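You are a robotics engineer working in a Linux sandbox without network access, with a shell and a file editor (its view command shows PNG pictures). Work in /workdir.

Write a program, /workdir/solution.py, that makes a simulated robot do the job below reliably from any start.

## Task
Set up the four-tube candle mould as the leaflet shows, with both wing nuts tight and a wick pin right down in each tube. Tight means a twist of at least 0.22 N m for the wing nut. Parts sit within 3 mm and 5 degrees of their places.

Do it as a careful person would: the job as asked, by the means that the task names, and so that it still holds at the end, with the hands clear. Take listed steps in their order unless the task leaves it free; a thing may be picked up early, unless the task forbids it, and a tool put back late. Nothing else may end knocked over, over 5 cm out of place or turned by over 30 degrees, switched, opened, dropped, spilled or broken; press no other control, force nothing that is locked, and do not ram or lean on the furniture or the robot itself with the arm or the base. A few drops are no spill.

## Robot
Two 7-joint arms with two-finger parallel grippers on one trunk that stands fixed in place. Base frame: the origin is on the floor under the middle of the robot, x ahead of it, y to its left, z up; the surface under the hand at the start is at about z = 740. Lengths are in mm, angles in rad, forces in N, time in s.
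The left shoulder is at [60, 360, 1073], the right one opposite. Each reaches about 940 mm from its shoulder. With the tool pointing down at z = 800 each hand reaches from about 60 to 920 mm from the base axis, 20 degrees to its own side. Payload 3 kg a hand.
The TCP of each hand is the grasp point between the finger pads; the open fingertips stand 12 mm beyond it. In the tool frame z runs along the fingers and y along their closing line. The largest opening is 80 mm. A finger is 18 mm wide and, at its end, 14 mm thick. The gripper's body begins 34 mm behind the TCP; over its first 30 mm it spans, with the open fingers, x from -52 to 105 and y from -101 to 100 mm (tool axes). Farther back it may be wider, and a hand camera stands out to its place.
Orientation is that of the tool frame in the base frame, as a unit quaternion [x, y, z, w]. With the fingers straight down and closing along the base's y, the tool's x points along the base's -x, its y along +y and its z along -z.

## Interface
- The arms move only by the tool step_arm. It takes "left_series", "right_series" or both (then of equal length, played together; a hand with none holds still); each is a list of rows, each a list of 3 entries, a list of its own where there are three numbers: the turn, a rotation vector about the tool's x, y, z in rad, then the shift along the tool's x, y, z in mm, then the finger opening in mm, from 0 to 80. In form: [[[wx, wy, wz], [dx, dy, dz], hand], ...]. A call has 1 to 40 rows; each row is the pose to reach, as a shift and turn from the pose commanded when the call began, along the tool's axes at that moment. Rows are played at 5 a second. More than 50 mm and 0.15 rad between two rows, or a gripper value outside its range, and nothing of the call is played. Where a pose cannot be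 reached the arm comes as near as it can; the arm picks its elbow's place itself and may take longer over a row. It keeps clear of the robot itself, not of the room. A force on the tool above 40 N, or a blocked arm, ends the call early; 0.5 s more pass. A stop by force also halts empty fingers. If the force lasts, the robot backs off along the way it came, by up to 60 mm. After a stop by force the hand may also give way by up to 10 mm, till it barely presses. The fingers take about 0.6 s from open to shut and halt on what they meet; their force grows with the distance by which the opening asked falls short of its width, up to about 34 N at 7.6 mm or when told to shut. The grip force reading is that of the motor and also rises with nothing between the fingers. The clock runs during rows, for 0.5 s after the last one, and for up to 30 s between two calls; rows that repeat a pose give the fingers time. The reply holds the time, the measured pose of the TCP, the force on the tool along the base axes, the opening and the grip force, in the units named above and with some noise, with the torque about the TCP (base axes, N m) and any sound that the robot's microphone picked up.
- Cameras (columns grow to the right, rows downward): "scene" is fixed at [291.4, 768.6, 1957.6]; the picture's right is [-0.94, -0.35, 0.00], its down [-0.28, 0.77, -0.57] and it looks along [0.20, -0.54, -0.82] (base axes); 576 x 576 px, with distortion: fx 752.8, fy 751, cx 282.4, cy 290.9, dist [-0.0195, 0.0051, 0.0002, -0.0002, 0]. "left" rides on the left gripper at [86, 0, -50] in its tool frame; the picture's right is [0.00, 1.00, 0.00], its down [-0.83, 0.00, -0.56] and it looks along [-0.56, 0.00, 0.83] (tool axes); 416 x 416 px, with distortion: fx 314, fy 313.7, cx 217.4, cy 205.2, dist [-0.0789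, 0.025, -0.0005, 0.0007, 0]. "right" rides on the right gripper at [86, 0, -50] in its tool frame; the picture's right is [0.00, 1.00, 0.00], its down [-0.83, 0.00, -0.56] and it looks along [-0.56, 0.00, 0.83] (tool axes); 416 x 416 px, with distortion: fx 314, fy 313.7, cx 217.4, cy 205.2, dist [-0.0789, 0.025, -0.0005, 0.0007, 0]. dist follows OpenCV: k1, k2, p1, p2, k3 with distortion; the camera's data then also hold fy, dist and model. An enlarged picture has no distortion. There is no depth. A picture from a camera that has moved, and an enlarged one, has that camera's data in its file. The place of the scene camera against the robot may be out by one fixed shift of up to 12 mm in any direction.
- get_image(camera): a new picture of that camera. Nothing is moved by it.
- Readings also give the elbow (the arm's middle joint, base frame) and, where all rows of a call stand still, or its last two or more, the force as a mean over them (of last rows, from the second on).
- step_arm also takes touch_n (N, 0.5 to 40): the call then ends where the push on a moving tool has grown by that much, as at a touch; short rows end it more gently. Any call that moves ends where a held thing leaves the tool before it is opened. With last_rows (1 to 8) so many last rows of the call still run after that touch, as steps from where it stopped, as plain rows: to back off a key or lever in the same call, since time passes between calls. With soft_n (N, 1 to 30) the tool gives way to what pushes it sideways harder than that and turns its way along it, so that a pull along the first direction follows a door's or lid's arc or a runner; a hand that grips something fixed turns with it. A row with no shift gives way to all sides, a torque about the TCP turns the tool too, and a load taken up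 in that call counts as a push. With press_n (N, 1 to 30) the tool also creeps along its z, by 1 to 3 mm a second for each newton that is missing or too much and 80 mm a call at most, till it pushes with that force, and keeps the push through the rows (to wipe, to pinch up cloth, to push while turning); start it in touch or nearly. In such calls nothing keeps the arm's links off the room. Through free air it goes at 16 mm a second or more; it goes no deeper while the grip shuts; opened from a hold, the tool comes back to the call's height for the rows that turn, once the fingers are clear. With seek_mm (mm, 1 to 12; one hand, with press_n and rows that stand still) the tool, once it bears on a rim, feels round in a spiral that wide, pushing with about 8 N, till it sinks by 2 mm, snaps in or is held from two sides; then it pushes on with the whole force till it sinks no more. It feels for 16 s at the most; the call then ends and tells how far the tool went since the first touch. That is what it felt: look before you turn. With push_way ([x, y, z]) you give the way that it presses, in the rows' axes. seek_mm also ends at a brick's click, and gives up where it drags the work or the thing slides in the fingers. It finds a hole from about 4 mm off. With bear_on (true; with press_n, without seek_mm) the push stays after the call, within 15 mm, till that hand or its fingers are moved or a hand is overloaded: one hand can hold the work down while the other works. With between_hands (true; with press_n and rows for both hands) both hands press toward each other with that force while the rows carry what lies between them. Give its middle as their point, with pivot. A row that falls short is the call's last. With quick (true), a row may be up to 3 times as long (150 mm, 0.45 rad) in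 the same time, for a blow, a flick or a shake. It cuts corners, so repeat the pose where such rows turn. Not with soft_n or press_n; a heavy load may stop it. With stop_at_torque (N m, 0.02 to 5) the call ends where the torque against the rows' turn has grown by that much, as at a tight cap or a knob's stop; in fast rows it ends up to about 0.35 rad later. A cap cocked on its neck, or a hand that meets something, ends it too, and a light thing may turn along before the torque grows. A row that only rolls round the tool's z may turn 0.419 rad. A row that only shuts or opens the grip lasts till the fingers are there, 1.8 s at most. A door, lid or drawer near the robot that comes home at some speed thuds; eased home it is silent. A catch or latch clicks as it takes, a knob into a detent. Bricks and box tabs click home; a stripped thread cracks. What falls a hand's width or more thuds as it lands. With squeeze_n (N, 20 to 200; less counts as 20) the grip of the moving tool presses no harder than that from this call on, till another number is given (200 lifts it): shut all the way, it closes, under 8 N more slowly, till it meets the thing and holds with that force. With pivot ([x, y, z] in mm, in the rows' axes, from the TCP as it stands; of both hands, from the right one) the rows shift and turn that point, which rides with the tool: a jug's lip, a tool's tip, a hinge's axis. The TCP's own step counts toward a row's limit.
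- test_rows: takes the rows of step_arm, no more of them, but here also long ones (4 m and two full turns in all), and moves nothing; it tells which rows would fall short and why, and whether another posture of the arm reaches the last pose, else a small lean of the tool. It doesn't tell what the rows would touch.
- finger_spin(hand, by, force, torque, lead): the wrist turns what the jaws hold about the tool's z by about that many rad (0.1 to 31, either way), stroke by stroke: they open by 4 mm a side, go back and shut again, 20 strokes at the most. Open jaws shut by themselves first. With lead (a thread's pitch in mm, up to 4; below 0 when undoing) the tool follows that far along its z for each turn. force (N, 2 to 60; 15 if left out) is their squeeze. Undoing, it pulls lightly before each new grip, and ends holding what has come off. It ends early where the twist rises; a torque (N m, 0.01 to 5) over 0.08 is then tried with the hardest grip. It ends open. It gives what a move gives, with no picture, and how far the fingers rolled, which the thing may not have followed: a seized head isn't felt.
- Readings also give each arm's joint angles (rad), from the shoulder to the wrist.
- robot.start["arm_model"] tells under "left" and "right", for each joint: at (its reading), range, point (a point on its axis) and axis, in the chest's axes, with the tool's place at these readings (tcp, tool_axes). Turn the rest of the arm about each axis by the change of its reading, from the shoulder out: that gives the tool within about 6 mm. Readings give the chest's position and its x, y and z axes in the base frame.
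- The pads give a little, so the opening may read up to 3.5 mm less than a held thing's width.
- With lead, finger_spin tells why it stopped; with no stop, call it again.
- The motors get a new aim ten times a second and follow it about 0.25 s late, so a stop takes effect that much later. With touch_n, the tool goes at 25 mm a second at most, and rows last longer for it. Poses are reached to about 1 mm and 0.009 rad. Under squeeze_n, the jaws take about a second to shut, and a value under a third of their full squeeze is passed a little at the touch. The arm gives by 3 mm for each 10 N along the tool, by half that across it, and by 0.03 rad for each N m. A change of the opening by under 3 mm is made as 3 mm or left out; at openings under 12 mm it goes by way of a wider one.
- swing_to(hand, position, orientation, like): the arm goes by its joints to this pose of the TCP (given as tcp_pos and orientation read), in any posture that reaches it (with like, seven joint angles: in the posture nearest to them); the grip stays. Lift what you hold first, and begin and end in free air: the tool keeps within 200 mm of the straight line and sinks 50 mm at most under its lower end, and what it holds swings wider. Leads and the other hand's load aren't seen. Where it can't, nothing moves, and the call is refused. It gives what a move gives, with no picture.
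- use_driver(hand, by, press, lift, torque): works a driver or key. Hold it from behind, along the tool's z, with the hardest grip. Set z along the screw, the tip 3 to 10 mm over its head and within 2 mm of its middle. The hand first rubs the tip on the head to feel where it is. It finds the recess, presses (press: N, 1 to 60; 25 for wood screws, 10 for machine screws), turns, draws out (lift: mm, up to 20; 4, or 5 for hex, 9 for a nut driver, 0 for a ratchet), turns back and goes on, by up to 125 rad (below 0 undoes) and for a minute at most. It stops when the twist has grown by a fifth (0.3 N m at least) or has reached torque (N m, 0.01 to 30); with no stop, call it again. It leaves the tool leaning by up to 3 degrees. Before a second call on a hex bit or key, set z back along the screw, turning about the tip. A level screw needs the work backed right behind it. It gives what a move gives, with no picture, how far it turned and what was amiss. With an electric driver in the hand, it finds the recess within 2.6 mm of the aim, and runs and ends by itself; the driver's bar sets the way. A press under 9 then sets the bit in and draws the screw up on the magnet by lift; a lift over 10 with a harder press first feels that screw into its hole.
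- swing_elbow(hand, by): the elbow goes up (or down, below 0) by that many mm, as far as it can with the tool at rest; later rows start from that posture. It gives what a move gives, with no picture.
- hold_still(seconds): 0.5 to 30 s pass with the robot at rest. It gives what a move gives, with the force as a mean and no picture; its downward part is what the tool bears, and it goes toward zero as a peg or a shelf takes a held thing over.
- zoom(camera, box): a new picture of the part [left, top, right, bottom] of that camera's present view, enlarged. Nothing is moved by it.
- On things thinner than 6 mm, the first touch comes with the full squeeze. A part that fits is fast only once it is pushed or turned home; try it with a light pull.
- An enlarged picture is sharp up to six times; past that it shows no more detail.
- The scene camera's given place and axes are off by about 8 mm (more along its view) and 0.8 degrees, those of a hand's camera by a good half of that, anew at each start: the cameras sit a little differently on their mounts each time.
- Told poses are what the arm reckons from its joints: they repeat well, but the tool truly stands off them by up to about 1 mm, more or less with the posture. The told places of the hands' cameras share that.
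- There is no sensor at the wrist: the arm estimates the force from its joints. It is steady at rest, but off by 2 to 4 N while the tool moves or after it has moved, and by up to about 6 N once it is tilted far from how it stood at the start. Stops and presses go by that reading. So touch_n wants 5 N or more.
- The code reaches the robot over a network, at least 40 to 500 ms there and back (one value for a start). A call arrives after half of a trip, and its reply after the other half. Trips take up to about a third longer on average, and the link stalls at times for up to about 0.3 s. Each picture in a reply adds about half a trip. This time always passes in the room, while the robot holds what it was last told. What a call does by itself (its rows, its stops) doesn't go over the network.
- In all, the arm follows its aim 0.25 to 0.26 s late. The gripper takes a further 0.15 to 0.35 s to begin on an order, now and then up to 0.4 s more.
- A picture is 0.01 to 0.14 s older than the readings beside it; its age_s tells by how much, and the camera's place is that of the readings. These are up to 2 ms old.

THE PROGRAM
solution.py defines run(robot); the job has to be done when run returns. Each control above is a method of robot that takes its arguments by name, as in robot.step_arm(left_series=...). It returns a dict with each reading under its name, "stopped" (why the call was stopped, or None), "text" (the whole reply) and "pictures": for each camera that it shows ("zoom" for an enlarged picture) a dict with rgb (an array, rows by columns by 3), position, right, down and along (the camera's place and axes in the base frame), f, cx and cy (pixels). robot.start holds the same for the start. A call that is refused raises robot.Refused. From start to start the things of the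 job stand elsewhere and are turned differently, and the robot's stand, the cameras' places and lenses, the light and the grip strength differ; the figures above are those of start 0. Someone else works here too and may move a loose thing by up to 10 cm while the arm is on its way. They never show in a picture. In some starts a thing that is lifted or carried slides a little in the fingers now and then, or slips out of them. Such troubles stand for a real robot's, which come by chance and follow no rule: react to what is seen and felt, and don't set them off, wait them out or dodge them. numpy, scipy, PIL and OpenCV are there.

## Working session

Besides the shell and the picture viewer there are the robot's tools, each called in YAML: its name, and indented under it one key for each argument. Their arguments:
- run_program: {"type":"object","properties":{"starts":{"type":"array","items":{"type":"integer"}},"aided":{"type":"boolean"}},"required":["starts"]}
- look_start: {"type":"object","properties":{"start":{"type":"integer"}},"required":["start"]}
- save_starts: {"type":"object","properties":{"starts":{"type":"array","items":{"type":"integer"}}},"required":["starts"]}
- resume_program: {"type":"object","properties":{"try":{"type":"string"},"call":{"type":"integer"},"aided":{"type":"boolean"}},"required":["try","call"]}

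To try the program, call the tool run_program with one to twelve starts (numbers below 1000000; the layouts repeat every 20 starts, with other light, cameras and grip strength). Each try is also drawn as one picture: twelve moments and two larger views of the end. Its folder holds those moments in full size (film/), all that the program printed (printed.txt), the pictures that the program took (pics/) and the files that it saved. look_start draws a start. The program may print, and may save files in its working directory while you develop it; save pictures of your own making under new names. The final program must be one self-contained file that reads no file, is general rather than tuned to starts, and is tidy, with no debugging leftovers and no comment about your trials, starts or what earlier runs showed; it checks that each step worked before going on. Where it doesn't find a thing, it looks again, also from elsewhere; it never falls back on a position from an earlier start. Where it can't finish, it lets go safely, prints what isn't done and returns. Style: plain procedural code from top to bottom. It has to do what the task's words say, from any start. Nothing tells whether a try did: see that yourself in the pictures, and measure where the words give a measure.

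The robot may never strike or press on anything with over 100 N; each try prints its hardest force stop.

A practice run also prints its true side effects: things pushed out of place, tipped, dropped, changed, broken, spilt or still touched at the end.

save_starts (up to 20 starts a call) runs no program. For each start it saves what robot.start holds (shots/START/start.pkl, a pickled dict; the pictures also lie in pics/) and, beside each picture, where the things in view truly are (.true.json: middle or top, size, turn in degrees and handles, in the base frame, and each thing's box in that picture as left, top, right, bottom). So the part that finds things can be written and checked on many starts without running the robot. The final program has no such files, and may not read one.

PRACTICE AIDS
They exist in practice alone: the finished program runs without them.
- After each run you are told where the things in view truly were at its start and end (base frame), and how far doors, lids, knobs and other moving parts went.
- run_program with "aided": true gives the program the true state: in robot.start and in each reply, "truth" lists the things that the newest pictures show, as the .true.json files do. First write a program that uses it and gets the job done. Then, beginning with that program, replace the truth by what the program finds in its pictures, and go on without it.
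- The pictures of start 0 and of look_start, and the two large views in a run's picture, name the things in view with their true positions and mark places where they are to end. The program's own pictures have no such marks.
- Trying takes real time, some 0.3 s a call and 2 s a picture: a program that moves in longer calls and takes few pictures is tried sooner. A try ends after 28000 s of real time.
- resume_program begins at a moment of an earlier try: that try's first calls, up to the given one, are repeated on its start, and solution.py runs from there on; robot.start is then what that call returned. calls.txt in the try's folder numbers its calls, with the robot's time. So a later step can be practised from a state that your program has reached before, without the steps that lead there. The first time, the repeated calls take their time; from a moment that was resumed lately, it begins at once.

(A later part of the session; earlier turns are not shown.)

View /workdir/tmp/m0.png

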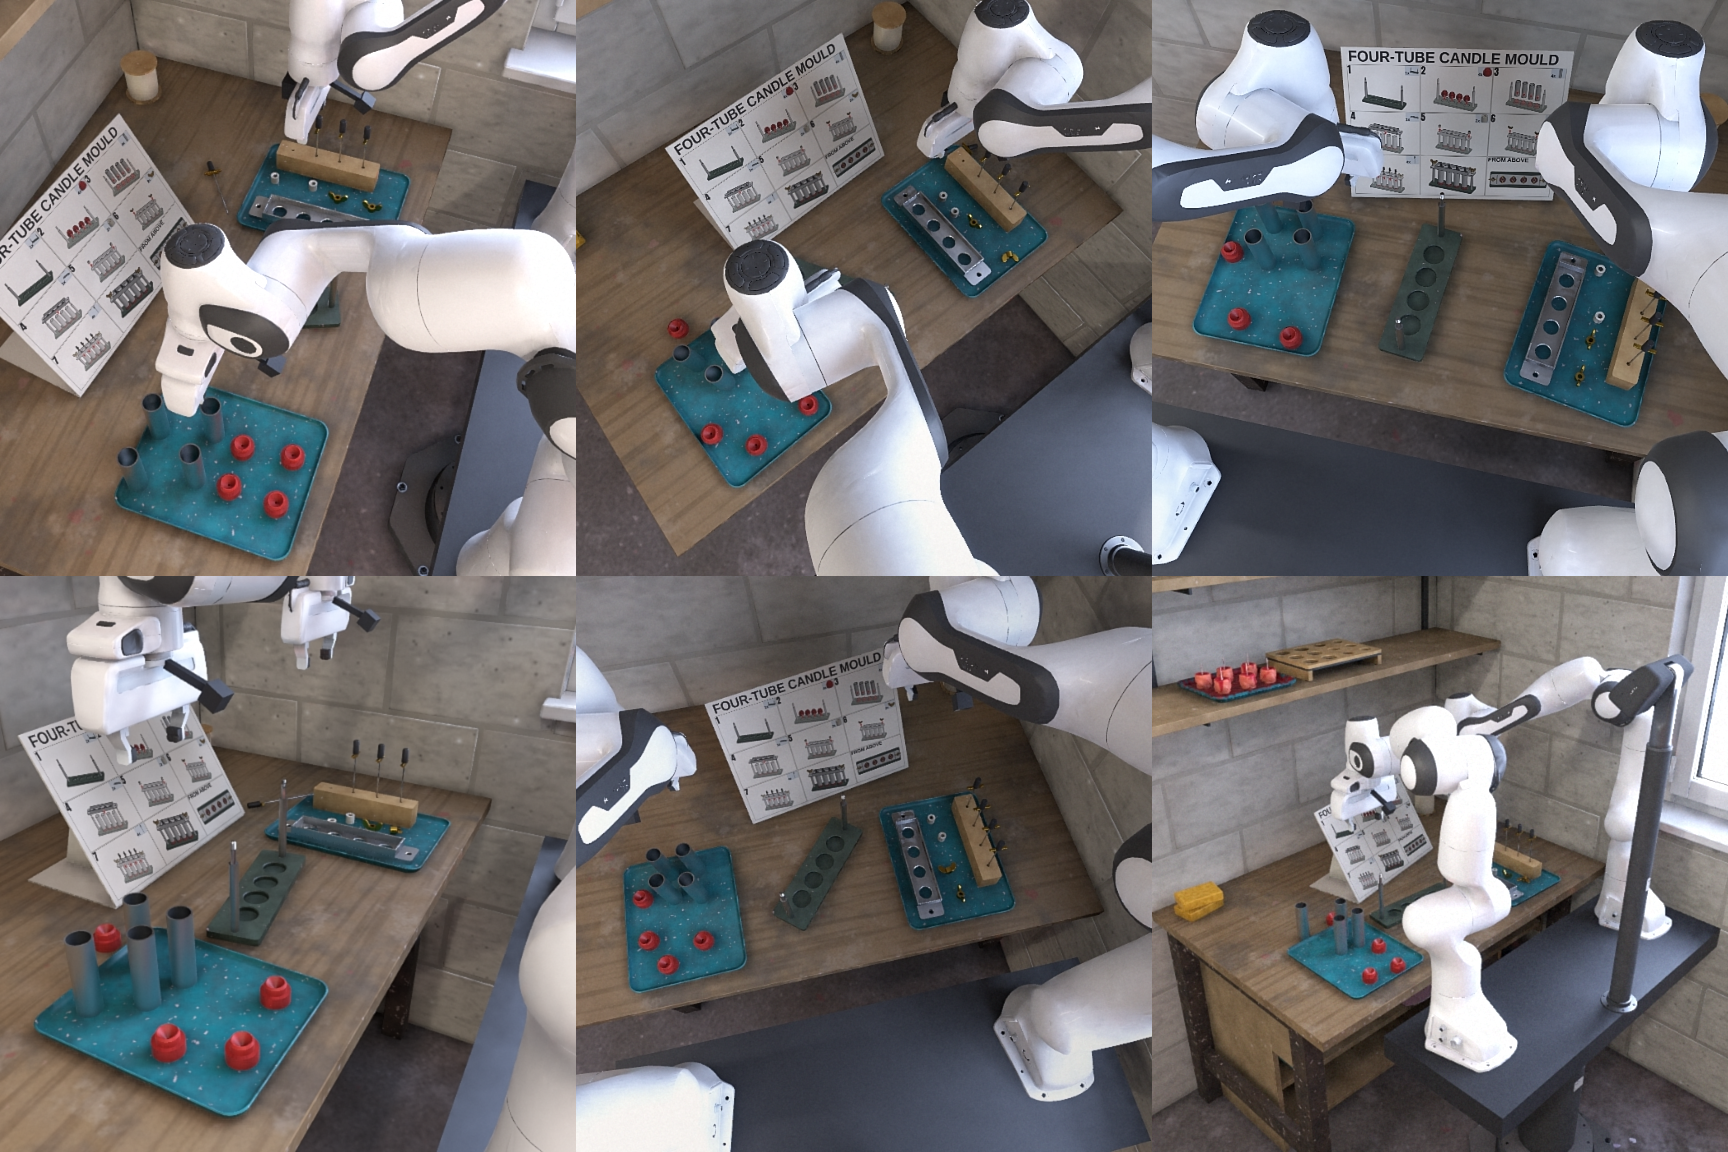

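```bash
cd /workdir; python3 -c "
import json,pickle
for s in range(20):
    st=pickle.load(open(f'shots/{s}/start.pkl','rb'))
    d=json.load(open(f'shots/{s}/pics/000_scene.true.json'))
    by={}
    for t in d['things']: by.setdefault(t['name'],[]).append(t)
    f=by['mould frame'][0]; tr=by['pouring trough'][0]
    c=lambda t:'(%d,%d%s)'%(t['centre'][0],t['centre'][1],'' if t['foot_top_z'][0] in (744,749) and t['tilt']<3 else ' z%d t%d y%d'%(t['centre'][2],t['tilt'],t['yaw']))
    print(s,'F',c(f),'TR',c(tr),tr['yaw'],'sp',*[c(t) for t in by['spacer']],'| odd:',*[t['name'][:5]+c(t) for n in by for t in by[n] if 'z' in c(t) and n!='mould frame'], set(by)-{'mould frame','pouring trough','spacer','wick pin','tip former','mould tube'} or '', {tuple(t['size']) for t in d['things']}-{(280,85,163),(34,34,110),(276,56,25),(18,18,17),(40,40,30),(38,13,153)} or '')
"
```

```text
0 F (576,27 z821 t0 y-157) TR (555,-210) 1.0 sp (592,-303) (676,-296) | odd: wick (782,-234 z744 t88 y38)  
1 F (603,121 z821 t0 y32) TR (556,-159) 1.0 sp (578,-218) (625,-223) | odd: tip f(723,425 z755 t0 y-159) wick (697,-309 z767 t106 y-8)  
2 F (475,0 z821 t0 y174) TR (472,-259) -10.0 sp (485,-342) (584,-334) | odd: tip f(623,289 z755 t0 y54) wick (609,-407 z756 t98 y149)  
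3 F (556,-10 z821 t0 y-79) TR (503,-257) 0.0 sp (533,-351) (556,-308) | odd: tip f(686,220 z755 t0 y-43) wick (704,-371 z751 t94 y134)  
4 F (480,19 z821 t0 y-40) TR (453,-207) 0.0 sp (503,-283) (555,-271) | odd:  
5 F (516,41 z821 t0 y-94) TR (454,-210) -2.0 sp (470,-274) (561,-268) | odd: tip f(621,267 z755 t0 y88) mould(618,376 z795 t0 y-7)  
6 F (499,64 z821 t0 y-24) TR (453,-207) 0.0 sp (491,-257) (545,-274) | odd: wick (594,-333 z753 t92 y-151)  
7 F (543,75 z821 t0 y-100) TR (508,-168) -3.0 sp (566,-224) (617,-231) | odd: tip f(670,376 z755 t0 y-83) mould(668,468 z795 t0 y-40) wick (704,-251 z752 t94 y75)  
8 F (485,32 z821 t0 y-86) TR (453,-207) 0.0 sp (503,-283) (558,-283) | odd: mould(626,279 z795 t0 y-19) wick (679,-315 z744 t88 y44)  
9 F (601,-2 z821 t0 y162) TR (563,-213) 0.0 sp (598,-313) (668,-289) | odd: wick (741,-295 z753 t95 y93)  
10 F (499,-13 z821 t0 y28) TR (464,-252) -7.0 sp (500,-307) (558,-341) | odd: mould(627,246 z795 t0 y-33) wick (612,-378 z756 t94 y-163)  
11 F (574,76 z821 t0 y54) TR (503,-157) 0.0 sp (560,-247) (630,-251) | odd: mould(675,398 z795 t0 y140) mould(675,319 z795 t0 y-150) wick (691,-278 z751 t93 y28)  
12 F (642,168 z821 t0 y7) TR (603,-157) 0.0 sp (664,-240) (708,-233) | odd: mould(773,417 z795 t0 y155) wick (842,-258 z744 t88 y32)  
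13 F (579,151 z821 t0 y-21) TR (548,-153) 0.0 sp (578,-237) (682,-242) | odd: mould(724,375 z795 t0 y99) wick (834,-235 z744 t88 y-167)  
14 F (483,98 z821 t0 y-81) TR (453,-157) 0.0 sp (483,-249) (558,-233) | odd: mould(624,369 z795 t0 y-68) wick (653,-303 z744 t88 y10)  
15 F (489,-17 z821 t0 y132) TR (454,-255) 2.0 sp (484,-323) (561,-341) | odd: wick (599,-381 z753 t92 y-171)  
16 F (480,-83 z821 t0 y-2) TR (503,-207) 0.0 sp (553,-283) (608,-283) | odd: tip f(672,377 z755 t0 y-89) mould(678,298 z795 t0 y56)  
17 F (529,-27 z821 t0 y68) TR (503,-257) 0.0 sp (537,-335) (626,-352) | odd: mould(677,222 z795 t0 y-3) wick (717,-379 z744 t88 y-157)  
18 F (535,25 z821 t0 y164) TR (503,-157) 0.0 sp (553,-233) (625,-236) | odd: mould(674,466 z795 t0 y24)  
19 F (574,10 z821 t0 y152) TR (553,-207) 0.0 sp (575,-297) (658,-283) | odd: wick (691,-306 z752 t90 y176) {'wing nut'} {(42.0, 16.0, 23.0)}
```

View /workdir/tmp/m1.png

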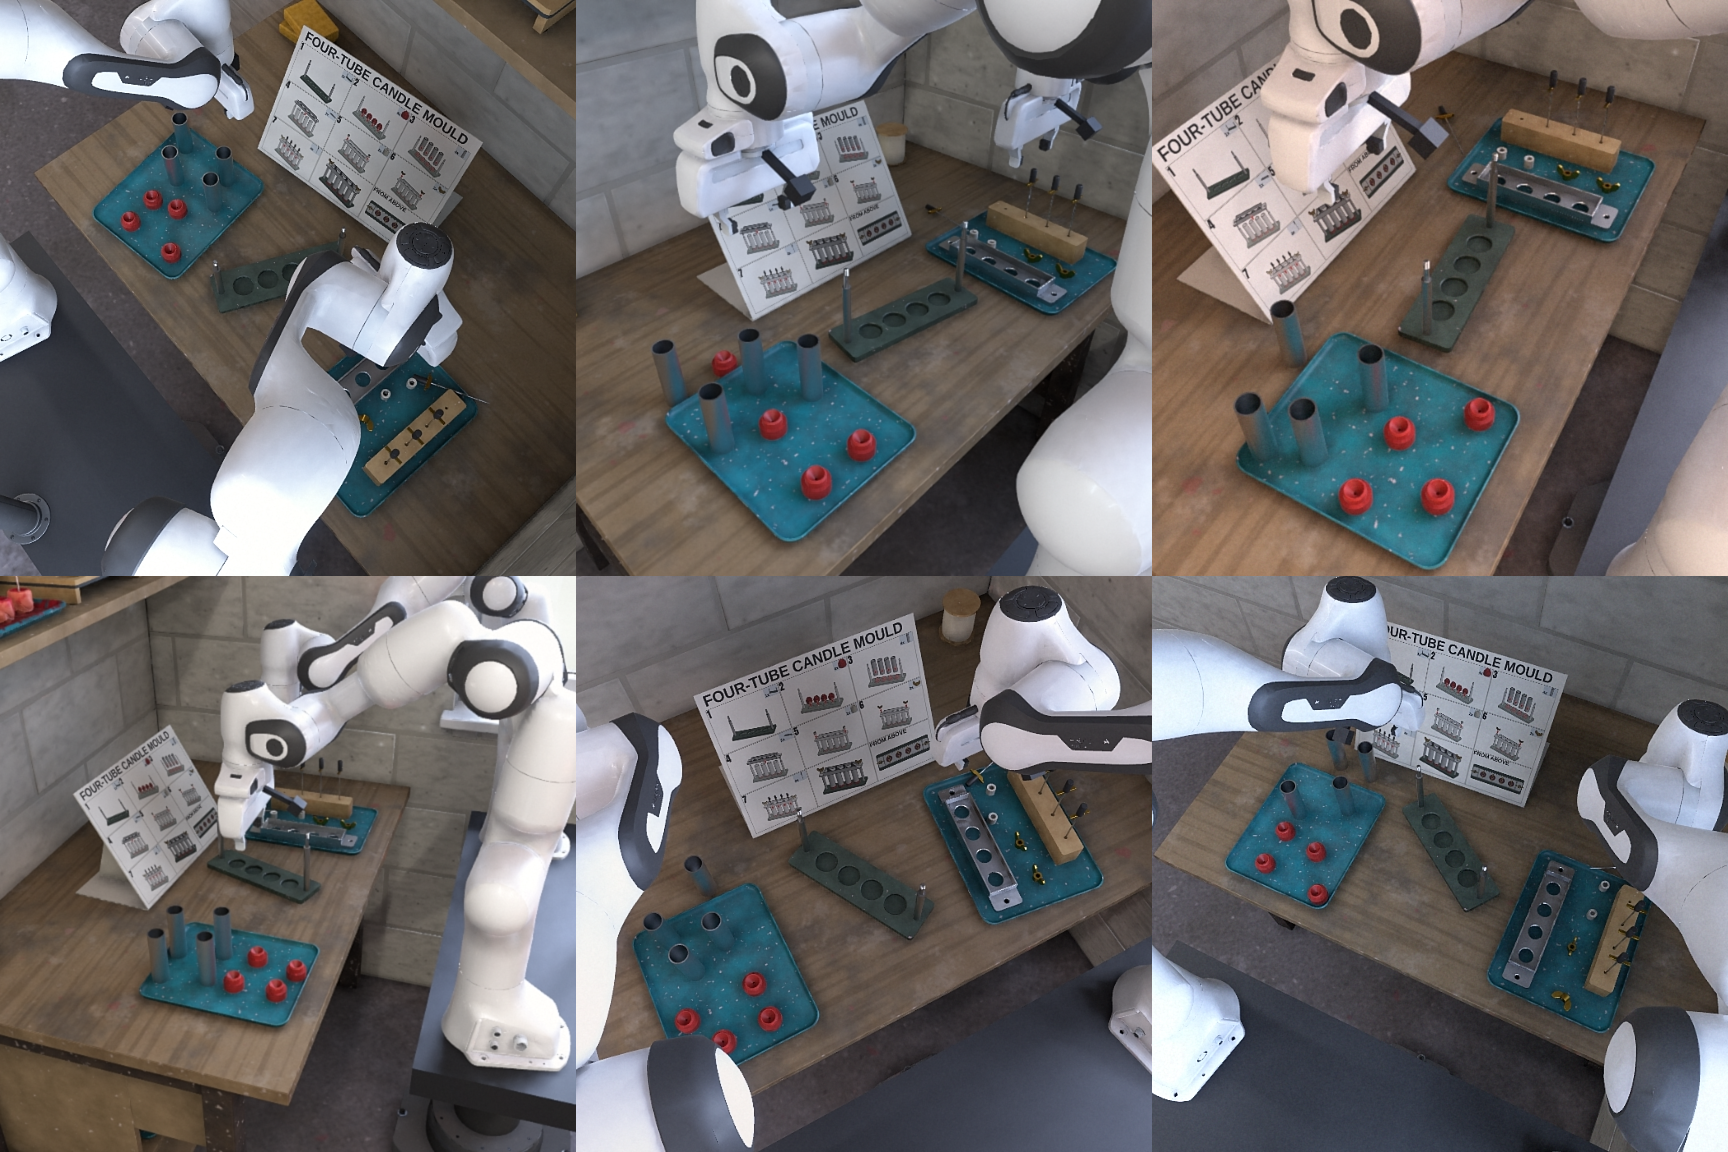

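```bash
cd /workdir; cat > solution.py <<'E'
def run(robot):
    r=robot.zoom(camera='scene',box=[110,30,370,290])
    print(r['text']); print({k:v for k,v in r['pictures']['zoom'].items() if k!='rgb'}, r['pictures']['zoom']['rgb'].shape)
    for b in ([120,90,220,190],[180,70,280,170],[250,50,350,150],[140,150,240,250],[200,130,300,230],[260,110,360,210]):
        robot.zoom(camera='scene',box=b)
    r=robot.get_image(camera='left'); print(r['text']); print(r.keys())
E
```

```text
(no output)
```

run_program:
  starts: [10]

```text
start 10: the program ran to its end; ended at 2 s after 8 calls; force stops 0; side effects: none; picture: runs/003_start10/film.png
truly, at the start (base frame, mm): mould frame middle [499.0, -13.0, 821.0], turned 28.0 degrees; tip former middle [343.0, 325.0, 759.0], turned -90.0 degrees; mould tube middle [483.0, 325.0, 799.0], turned -90.0 degrees; wick pin middle [389.0, -390.0, 826.0], turned -97.0 degrees; tip former middle [343.0, 240.0, 759.0], turned -90.0 degrees; mould tube middle [511.0, 257.0, 799.0], turned -95.0 degrees; wick pin middle [440.0, -397.0, 826.0], turned -97.0 degrees; tip former middle [405.0, 367.0, 759.0], turned -168.0 degrees; mould tube middle [556.0, 344.0, 799.0], turned 33.0 degrees; wick pin middle [490.0, -401.0, 826.0], turned -97.0 degrees; tip former middle [411.0, 240.0, 759.0], turned -90.0 degrees; mould tube middle [627.0, 246.0, 795.0], turned -33.0 degrees; wick pin middle [612.0, -378.0, 756.0], turned -163.0 degrees; pouring trough middle [464.0, -252.0, 756.0], turned -7.0 degrees; spacer middle [500.0, -307.0, 752.0], turned 89.0 degrees; spacer middle [558.0, -341.0, 752.0], turned -97.0 degrees
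truly, at the end (base frame, mm): mould frame middle [499.0, -13.0, 821.0], turned 28.0 degrees; tip former middle [343.0, 325.0, 759.0], turned -90.0 degrees; mould tube middle [483.0, 325.0, 799.0], turned -90.0 degrees; wick pin middle [389.0, -390.0, 826.0], turned -97.0 degrees; tip former middle [343.0, 240.0, 759.0], turned -90.0 degrees; mould tube middle [511.0, 257.0, 799.0], turned -95.0 degrees; wick pin middle [440.0, -397.0, 826.0], turned -97.0 degrees; tip former middle [405.0, 367.0, 759.0], turned -168.0 degrees; mould tube middle [556.0, 344.0, 799.0], turned 33.0 degrees; wick pin middle [490.0, -401.0, 826.0], turned -97.0 degrees; tip former middle [411.0, 240.0, 759.0], turned -90.0 degrees; mould tube middle [627.0, 246.0, 795.0], turned -33.0 degrees; wick pin middle [612.0, -378.0, 756.0], turned -163.0 degrees; pouring trough middle [464.0, -252.0, 756.0], turned -7.0 degrees; spacer middle [500.0, -307.0, 752.0], turned 89.0 degrees; spacer middle [558.0, -341.0, 752.0], turned -97.0 degrees
2.20 times; it has an f, cx and cy of its own
{'position': array([  83. ,  181.2, 1808. ]), 'right': array([-0.448, -0.894,  0.   ]), 'down': array([-0.8121,  0.407 , -0.4181]), 'along': array([ 0.3737, -0.1873, -0.9084]), 'f': 1354.6, 'cx': 381.6, 'cy': 577.9, 'age_s': 0.032} (576, 576, 3)
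taken
dict_keys(['stopped', 'text', 'taken', 'pictures'])
```

```bash
cd /workdir; ls runs/003_start10 runs/003_start10/*/; cat runs/003_start10/calls.txt; python3 -c "
from PIL import Image
import glob
fs=sorted(glob.glob('runs/003_start10/pics/*zoom*.png'))
im=Image.new('RGB',(576*3,576*2))
for j,f in enumerate(fs[1:7]): im.paste(Image.open(f),((j%3)*576,(j//3)*576))
im.save('tmp/a.png')
"
```

```text
runs/003_start10:
calls.txt
film
film.png
pics
printed.txt
solution.py

runs/003_start10/film/:
00_0s.png
01_0s.png
02_0s.png
03_0s.png
04_0s.png
05_0s.png
06_2s.png
07_2s.png
08_2s.png
09_2s.png
10_2s.png
11_2s.png

runs/003_start10/pics/:
000_left.json
000_left.png
000_right.json
000_right.png
000_scene.json
000_scene.png
001_zoom.json
001_zoom.png
002_zoom.json
002_zoom.png
003_zoom.json
003_zoom.png
004_zoom.json
004_zoom.png
005_zoom.json
005_zoom.png
006_zoom.json
006_zoom.png
007_zoom.json
007_zoom.png
008_left.json
008_left.png
1 0.1 s zoom
2 0.4 s zoom
3 0.7 s zoom
4 1.0 s zoom
5 1.3 s zoom
6 1.6 s zoom
7 1.9 s zoom
8 2.2 s get_image
```

View /workdir/tmp/a.png

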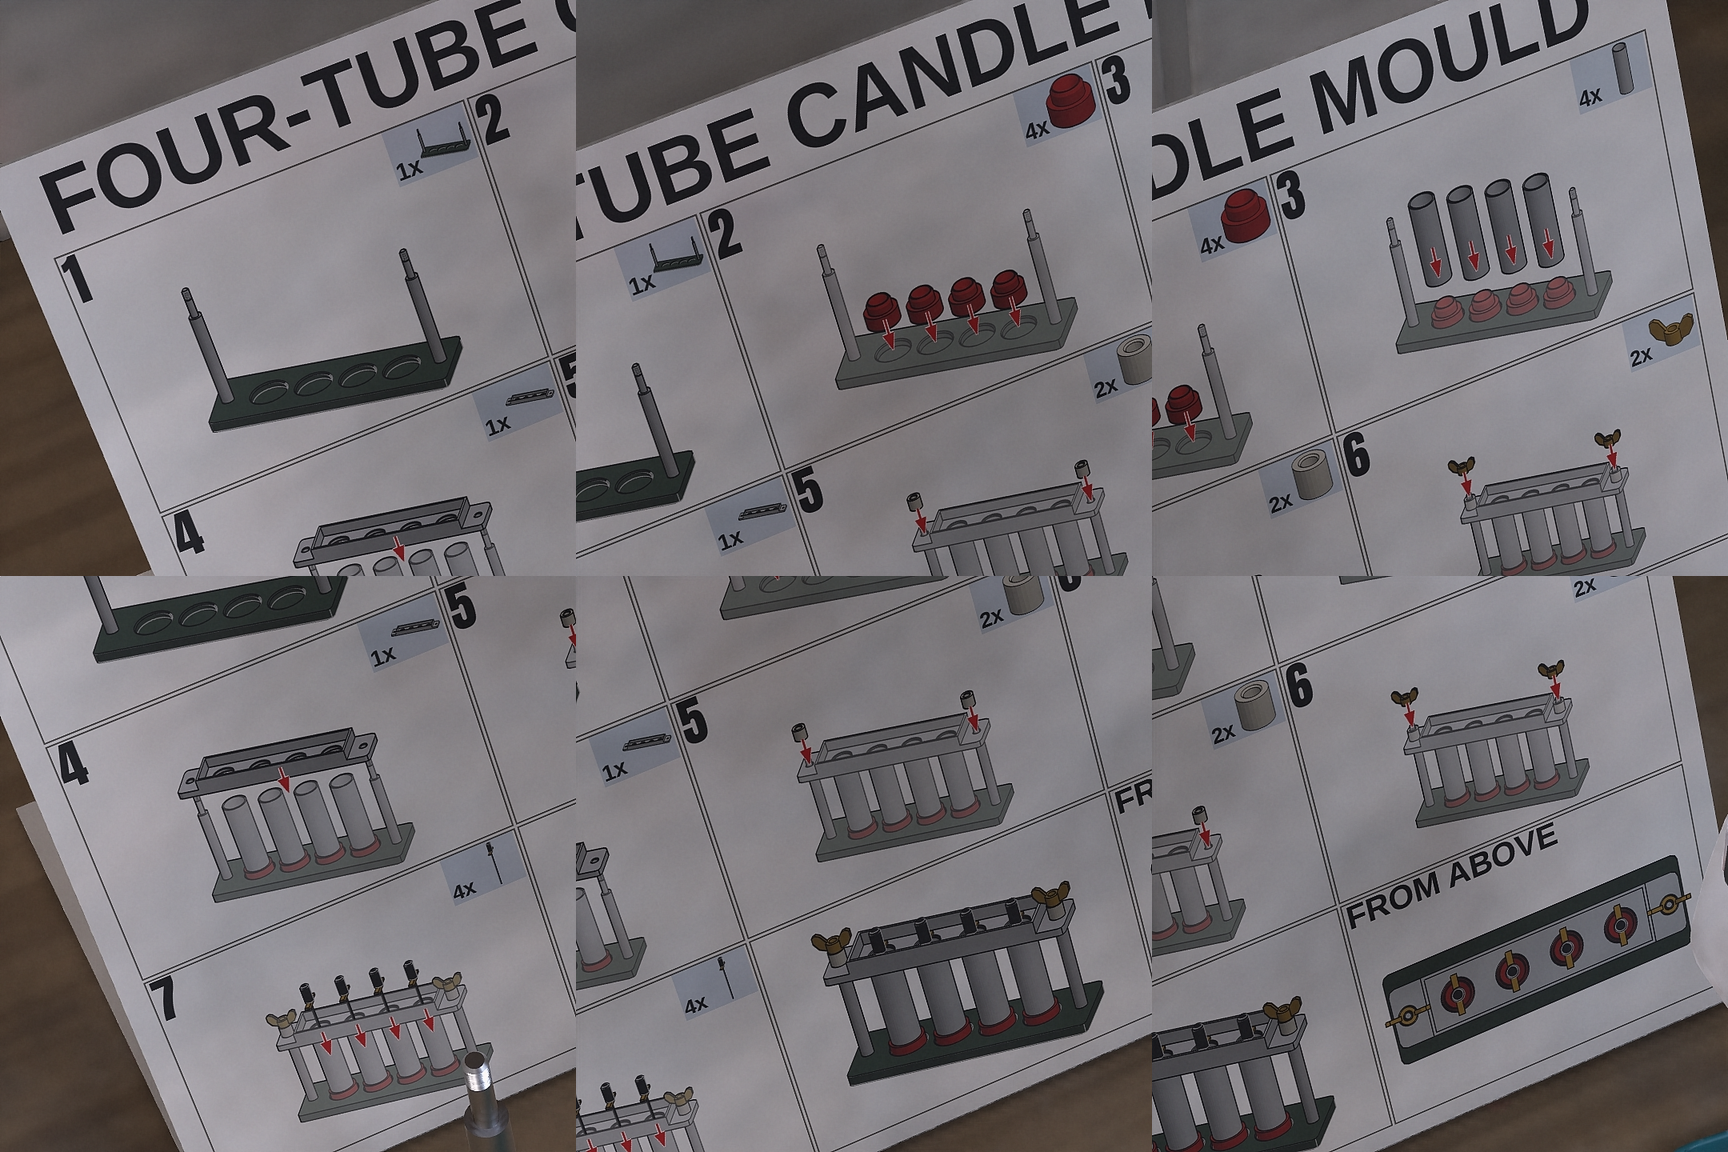

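```bash
mkdir -p /workdir/dev; cd /workdir; cat > dev/xlib.py <<'E'
import numpy as np, cv2, pickle, time
from scipy.spatial.transform import Rotation as Rot
S={}
def note(r):
    for h in ('left','right'):
        if h+'_tcp_pos' in r:
            S[h]=dict(p=np.array(r[h+'_tcp_pos'],float),R=Rot.from_quat(r[h+'_orientation']).as_matrix(),o=r[h+'_opening'],f=np.array(r[h+'_wrist_force']),q=np.array(r[h+'_joint angles']),g=S.get(h,{}).get('g',80))
    return r
def Rz(a): return Rot.from_euler('z',a,degrees=True).as_matrix()
def Ry(a): return Rot.from_euler('y',a,degrees=True).as_matrix()
def down(yaw,pitch=0): return Rz(yaw)@np.diag([-1.,1,-1])@Ry(pitch)
def rows_to(h,p,R,g=None,step=40,rstep=0.13):
    s=S[h]; g=s['g'] if g is None else g; s['g']=g
    d=s['R'].T@(np.array(p,float)-s['p']); w=Rot.from_matrix(s['R'].T@R).as_rotvec()
    n=int(max(1,np.ceil(np.linalg.norm(d)/step),np.ceil(np.linalg.norm(w)/rstep)))
    return [[list(w*k/n),list(d*k/n),g] for k in range(1,n+1)]
def go(robot,h,p,R=None,g=None,step=40,hold=1,**kw):
    R=S[h]['R'] if R is None else R
    rows=rows_to(h,p,R,g,step); rows+=[rows[-1]]*hold
    r=note(robot.step_arm(**{h+'_series':rows},**kw))
    e=Rot.from_matrix(S[h]['R']@R.T).as_rotvec()
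    print(h,'->',np.round(p,1),'err',np.round(S[h]['p']-p,1),np.round(e,4),'F',S[h]['f'],'o',S[h]['o'],r['stopped'],list(r.get('pictures',{})))
    return r
def project(c,P):
    d=np.array(P,float)-c['position']; z=d@c['along']; x=d@c['right']/z; y=d@c['down']/z
    if 'dist' in c:
        k1,k2,p1,p2,k3=c['dist']; r2=x*x+y*y; k=1+k1*r2+k2*r2*r2+k3*r2**3
        x,y=x*k+2*p1*x*y+p2*(r2+2*x*x),y*k+p1*(r2+2*y*y)+2*p2*x*y
    return np.stack([c['cx']+c['f']*x,c['cy']+c.get('fy',c['f'])*y],-1)
def camof(robot,h):
    c=dict(robot.start['pictures'][h]); R=S[h]['R']
    c['position']=S[h]['p']+R@[86,0,-50]; c['right']=R@[0,1,0]; c['down']=R@[-.8268,0,-.5625]; c['along']=R@[-.5625,0,.8268]
    return c
def zoomat(robot,h,P,size):
    c=camof(robot,h); u=project(c,P); half=size/2*c['f']/np.linalg.norm(np.array(P)-c['position'])
    half=max(half,35)
    u=np.clip(u,half,416-half)
    return robot.zoom(camera=h,box=[int(u[0]-half),int(u[1]-half),int(u[0]+half),int(u[1]+half)])
def aim(robot,h,P,dist,yaw,pitch=0,**kw):
    R=down(yaw,pitch); cam=np.array(P,float)-dist*(R@[-.5625,0,.8268])
    return go(robot,h,cam-R@[86,0,-50],R,**kw)
E
cat dev/xlib.py > solution.py; cat >> solution.py <<'E'
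def run(robot):
    note(robot.start)
    t0=time.time()
    r=go(robot,'left',[450,420,1050],down(0)); print(r['text']); print(r.keys(), time.time()-t0)
    F=np.array([480,19,750.]); a=np.array([np.cos(np.radians(-40)),np.sin(np.radians(-40)),0])
    aim(robot,'right',F,400,50,-15); robot.get_image(camera='right')
    zoomat(robot,'right',F,300)
    zoomat(robot,'right',F+a*25,70)
    zoomat(robot,'right',F+a*115+[0,0,135],60)
    aim(robot,'right',[453,-207,750],350,0,-30); robot.get_image(camera='right')
    zoomat(robot,'right',[453,-207,750],300)
    zoomat(robot,'right',[453+100,-207,750],90)
    zoomat(robot,'right',[503,-283,750],50)
    zoomat(robot,'right',[430,-283,750],70)
    aim(robot,'right',[470,-300,800],330,-60,15); robot.get_image(camera='right')
    zoomat(robot,'right',[498,-352,880],70)
    zoomat(robot,'right',[503,-283,750],50)
    zoomat(robot,'right',[430,-283,750],70)
    zoomat(robot,'right',[453+100,-207,750],90)
    aim(robot,'left',[394,411,760],300,0,0); robot.get_image(camera='left')
    zoomat(robot,'left',[394,411,760],60)
    zoomat(robot,'left',[486,352,800],130)
    print(time.time()-t0)
E
```

```text
(no output)
```

run_program:
  starts: [4]
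  aided: true

```text
start 4: the program ran to its end; ended at 16 s after 22 calls; force stops 0; side effects: none; picture: runs/004_start4/film.png
truly, at the start (base frame, mm): mould frame middle [480.0, 19.0, 821.0], turned -40.0 degrees; tip former middle [333.0, 373.0, 759.0], turned -88.0 degrees; mould tube middle [486.0, 352.0, 799.0], turned -32.0 degrees; wick pin middle [396.0, -353.0, 826.0], turned -90.0 degrees; tip former middle [369.0, 294.0, 759.0], turned -17.0 degrees; mould tube middle [475.0, 292.0, 799.0], turned -88.0 degrees; wick pin middle [448.0, -354.0, 826.0], turned -90.0 degrees; tip former middle [394.0, 411.0, 759.0], turned 82.0 degrees; mould tube middle [546.0, 356.0, 799.0], turned -133.0 degrees; wick pin middle [498.0, -352.0, 826.0], turned -90.0 degrees; tip former middle [495.0, 419.0, 759.0], turned 138.0 degrees; mould tube middle [545.0, 294.0, 799.0], turned -88.0 degrees; wick pin middle [552.0, -354.0, 826.0], turned -90.0 degrees; pouring trough middle [453.0, -207.0, 756.0], turned 0.0 degrees; spacer middle [503.0, -283.0, 752.0], turned -90.0 degrees; spacer middle [555.0, -271.0, 752.0], turned 38.0 degrees
truly, at the end (base frame, mm): mould frame middle [480.0, 19.0, 821.0], turned -40.0 degrees; tip former middle [333.0, 373.0, 759.0], turned -88.0 degrees; mould tube middle [486.0, 352.0, 799.0], turned -32.0 degrees; wick pin middle [396.0, -353.0, 826.0], turned -90.0 degrees; tip former middle [369.0, 294.0, 759.0], turned -17.0 degrees; mould tube middle [475.0, 292.0, 799.0], turned -88.0 degrees; wick pin middle [448.0, -354.0, 826.0], turned -90.0 degrees; tip former middle [394.0, 411.0, 759.0], turned 82.0 degrees; mould tube middle [546.0, 356.0, 799.0], turned -133.0 degrees; wick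 pin middle [498.0, -352.0, 826.0], turned -90.0 degrees; tip former middle [495.0, 419.0, 759.0], turned 138.0 degrees; mould tube middle [545.0, 294.0, 799.0], turned -88.0 degrees; wick pin middle [552.0, -354.0, 826.0], turned -90.0 degrees; pouring trough middle [453.0, -207.0, 756.0], turned 0.0 degrees; spacer middle [503.0, -283.0, 752.0], turned -90.0 degrees; spacer middle [555.0, -271.0, 752.0], turned 38.0 degrees
left -> [ 450  420 1050] err [-0.1 -0.3 -0.1] [0. 0. 0.] F [ 0.4 -1.5 -0.5] o 80.0 None []
time: 1.8
left_tcp_pos: [449.9, 419.7, 1049.9]
left_orientation: [0.0, 1.0, 0.0, 0.0]
left_wrist_force: [0.4, -1.5, -0.5]
left_moment: [0.23, 0.0, 0.13]
left_opening: 80.0
left_grasp_force: 0.1
left_joint angles: [-0.031, -0.449, -0.117, 2.583, -0.059, 1.005, -0.105]
left_elbow: [-3.9, 368.0, 1392.9]
right_tcp_pos: [613.4, -246.2, 1129.0]
right_orientation: [-0.001, 1.0, 0.0, 0.0]
right_wrist_force: [1.2, 0.0, -0.2]
right_moment: [-0.04, 0.09, 0.08]
right_opening: 80.0
right_grasp_force: 0.1
right_joint angles: [0.113, 0.016, 0.091, 1.899, -0.002, 1.227, 0.202]
right_elbow: [146.1, -343.0, 1387.9]
left joints allow a turn about the tool's z of: [4.363, -3.142]
chest position: [0.2, 0.0, 1073.1]
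chest axes: [[1.0, 0.0001, 0.0], [-0.0001, 1.0, 0.0], [0.0, 0.0, 1.0]]
dict_keys(['stopped', 'text', 'time', 'left_tcp_pos', 'left_orientation', 'left_wrist_force', 'left_moment', 'left_opening', 'left_grasp_force', 'left_joint angles', 'left_elbow', 'right_tcp_pos', 'right_orientation', 'right_wrist_force', 'right_moment', 'right_opening', 'right_grasp_force', 'right_joint angles', 'right_elbow', "left joints allow a turn about the tool's z of", 'chest position', 'chest axes', 'truth', 'pictures']) 2.161513328552246
right -> [ 347.  -139.5  985.2] err [-0.5 -0.8  0.2] [-0.0024 -0.0003 -0.0006] F [ 2.5 -0.3 -0.4] o 80.0 None []
right -> [ 237.3 -207.   901.9] err [71.7 44.9 53.4] [-0.0752  0.1596  0.555 ] F [ 1.1  0.1 -1.2] o 80.0 None []
right -> [ 450.7 -266.6 1041. ] err [-0.2 -0.4  0.1] [0.0026 0.0052 0.0021] F [ 0.9  1.  -0.7] o 80.0 None []
left -> [311.2 411.  958. ] err [-0.4 -0.2  0.4] [ 0.004 -0.002  0.002] F [-1.3 -0.9  0.8] o 80.0 None []
25.503426551818848
```

```bash
cd /workdir; cat > dev/mont.py <<'E'
import sys,glob
from PIL import Image, ImageDraw
def mont(fs,out,cols=3,sz=None):
    ims=[Image.open(f).convert('RGB') for f in fs]
    w=sz or max(i.size[0] for i in ims); rows=(len(ims)+cols-1)//cols
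    M=Image.new('RGB',(w*cols,w*rows))
    for j,(f,i) in enumerate(zip(fs,ims)):
        s=w/max(i.size); i=i.resize((int(i.size[0]*s),int(i.size[1]*s)),Image.LANCZOS)
        ImageDraw.Draw(i).text((2,2),f.split('/')[-1],fill=(255,255,0))
        M.paste(i,((j%cols)*w,(j//cols)*w))
    M.save(out)
if __name__=='__main__':
    run=glob.glob('runs/%s*'%sys.argv[1])[0]; cols=int(sys.argv[2]); sz=int(sys.argv[3])
    fs=[]
    for n in sys.argv[4:]:
        if '-' in n: a,b=map(int,n.split('-')); ns=range(a,b+1)
        else: ns=[int(n)]
        for k in ns: fs+=sorted(glob.glob('%s/pics/%03d_*.png'%(run,k)))
    mont(fs,'tmp/a.png',cols,sz)
E
ls runs/004_start4/pics/*.png; python3 dev/mont.py 004 4 416 1-12
```

```text
runs/004_start4/pics/000_left.png
runs/004_start4/pics/000_right.png
runs/004_start4/pics/000_scene.png
runs/004_start4/pics/003_right.png
runs/004_start4/pics/004_zoom.png
runs/004_start4/pics/005_zoom.png
runs/004_start4/pics/006_zoom.png
runs/004_start4/pics/009_right.png
runs/004_start4/pics/010_zoom.png
runs/004_start4/pics/011_zoom.png
runs/004_start4/pics/012_zoom.png
runs/004_start4/pics/013_zoom.png
runs/004_start4/pics/015_right.png
runs/004_start4/pics/016_zoom.png
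runs/004_start4/pics/017_zoom.png
runs/004_start4/pics/018_zoom.png
runs/004_start4/pics/019_zoom.png
runs/004_start4/pics/022_left.png
runs/004_start4/pics/023_zoom.png
runs/004_start4/pics/024_zoom.png
```

View /workdir/tmp/a.png

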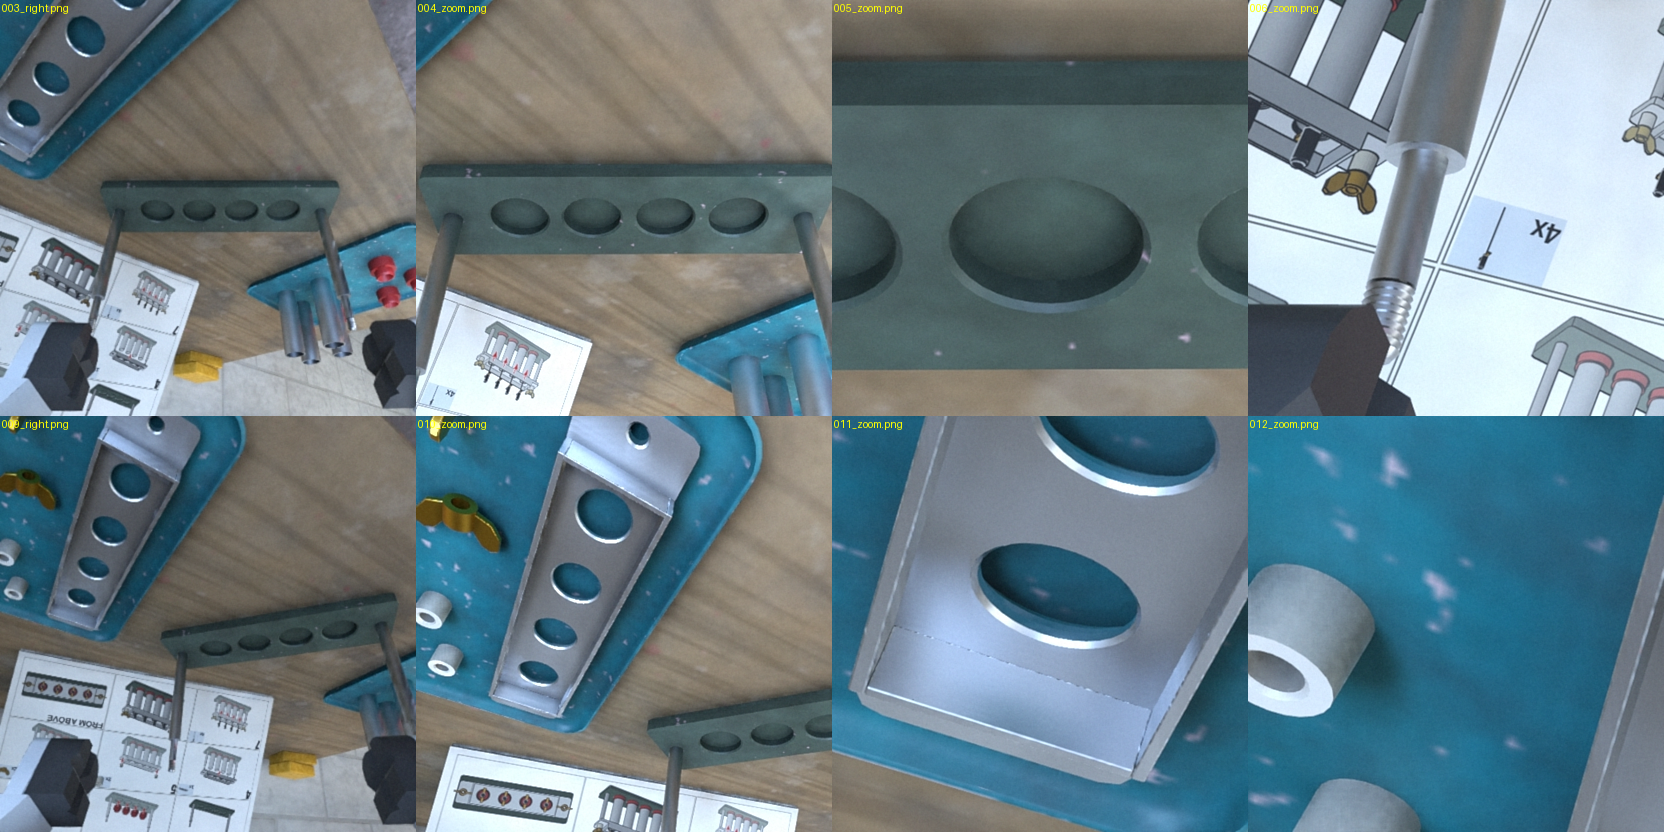

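```bash
cd /workdir; python3 dev/mont.py 004 4 416 13-24
```

```text
(no output)
```

View /workdir/tmp/a.png

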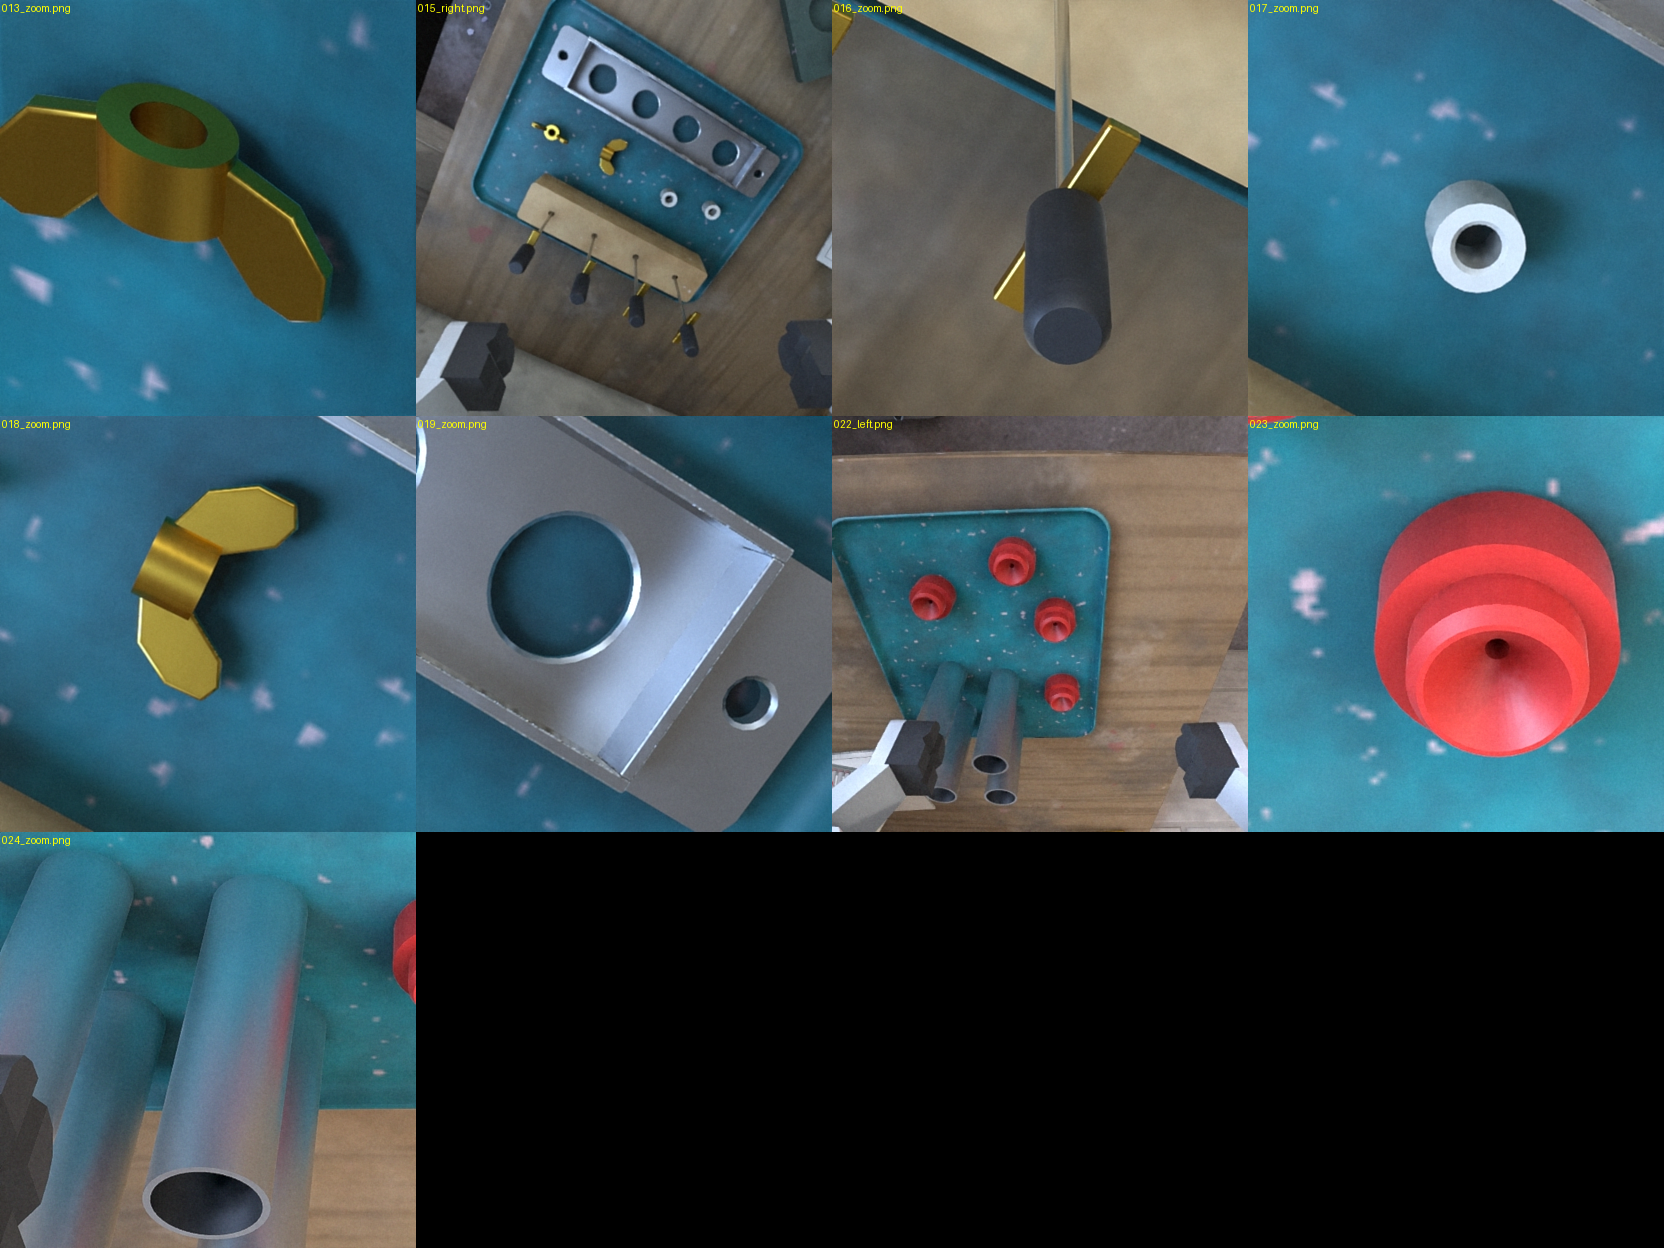

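```bash
cd /workdir; python3 -c "
import sys; sys.path.insert(0,'dev')
from mont import mont
mont([f'shots/{s}/pics/000_right.png' for s in range(20)],'tmp/a.png',5,380)
import json
print([t for t in json.load(open('shots/19/pics/000_scene.true.json'))['things'] if 'nut' in t['name']])
"
```

```text
[{'name': 'wing nut', 'centre': [528.0, -283.0, 755.0], 'size': [42.0, 16.0, 23.0], 'yaw': 0.0, 'tilt': 0, 'foot_top_z': [744.0, 767.0], 'box': [447, 266, 465, 281]}]
```

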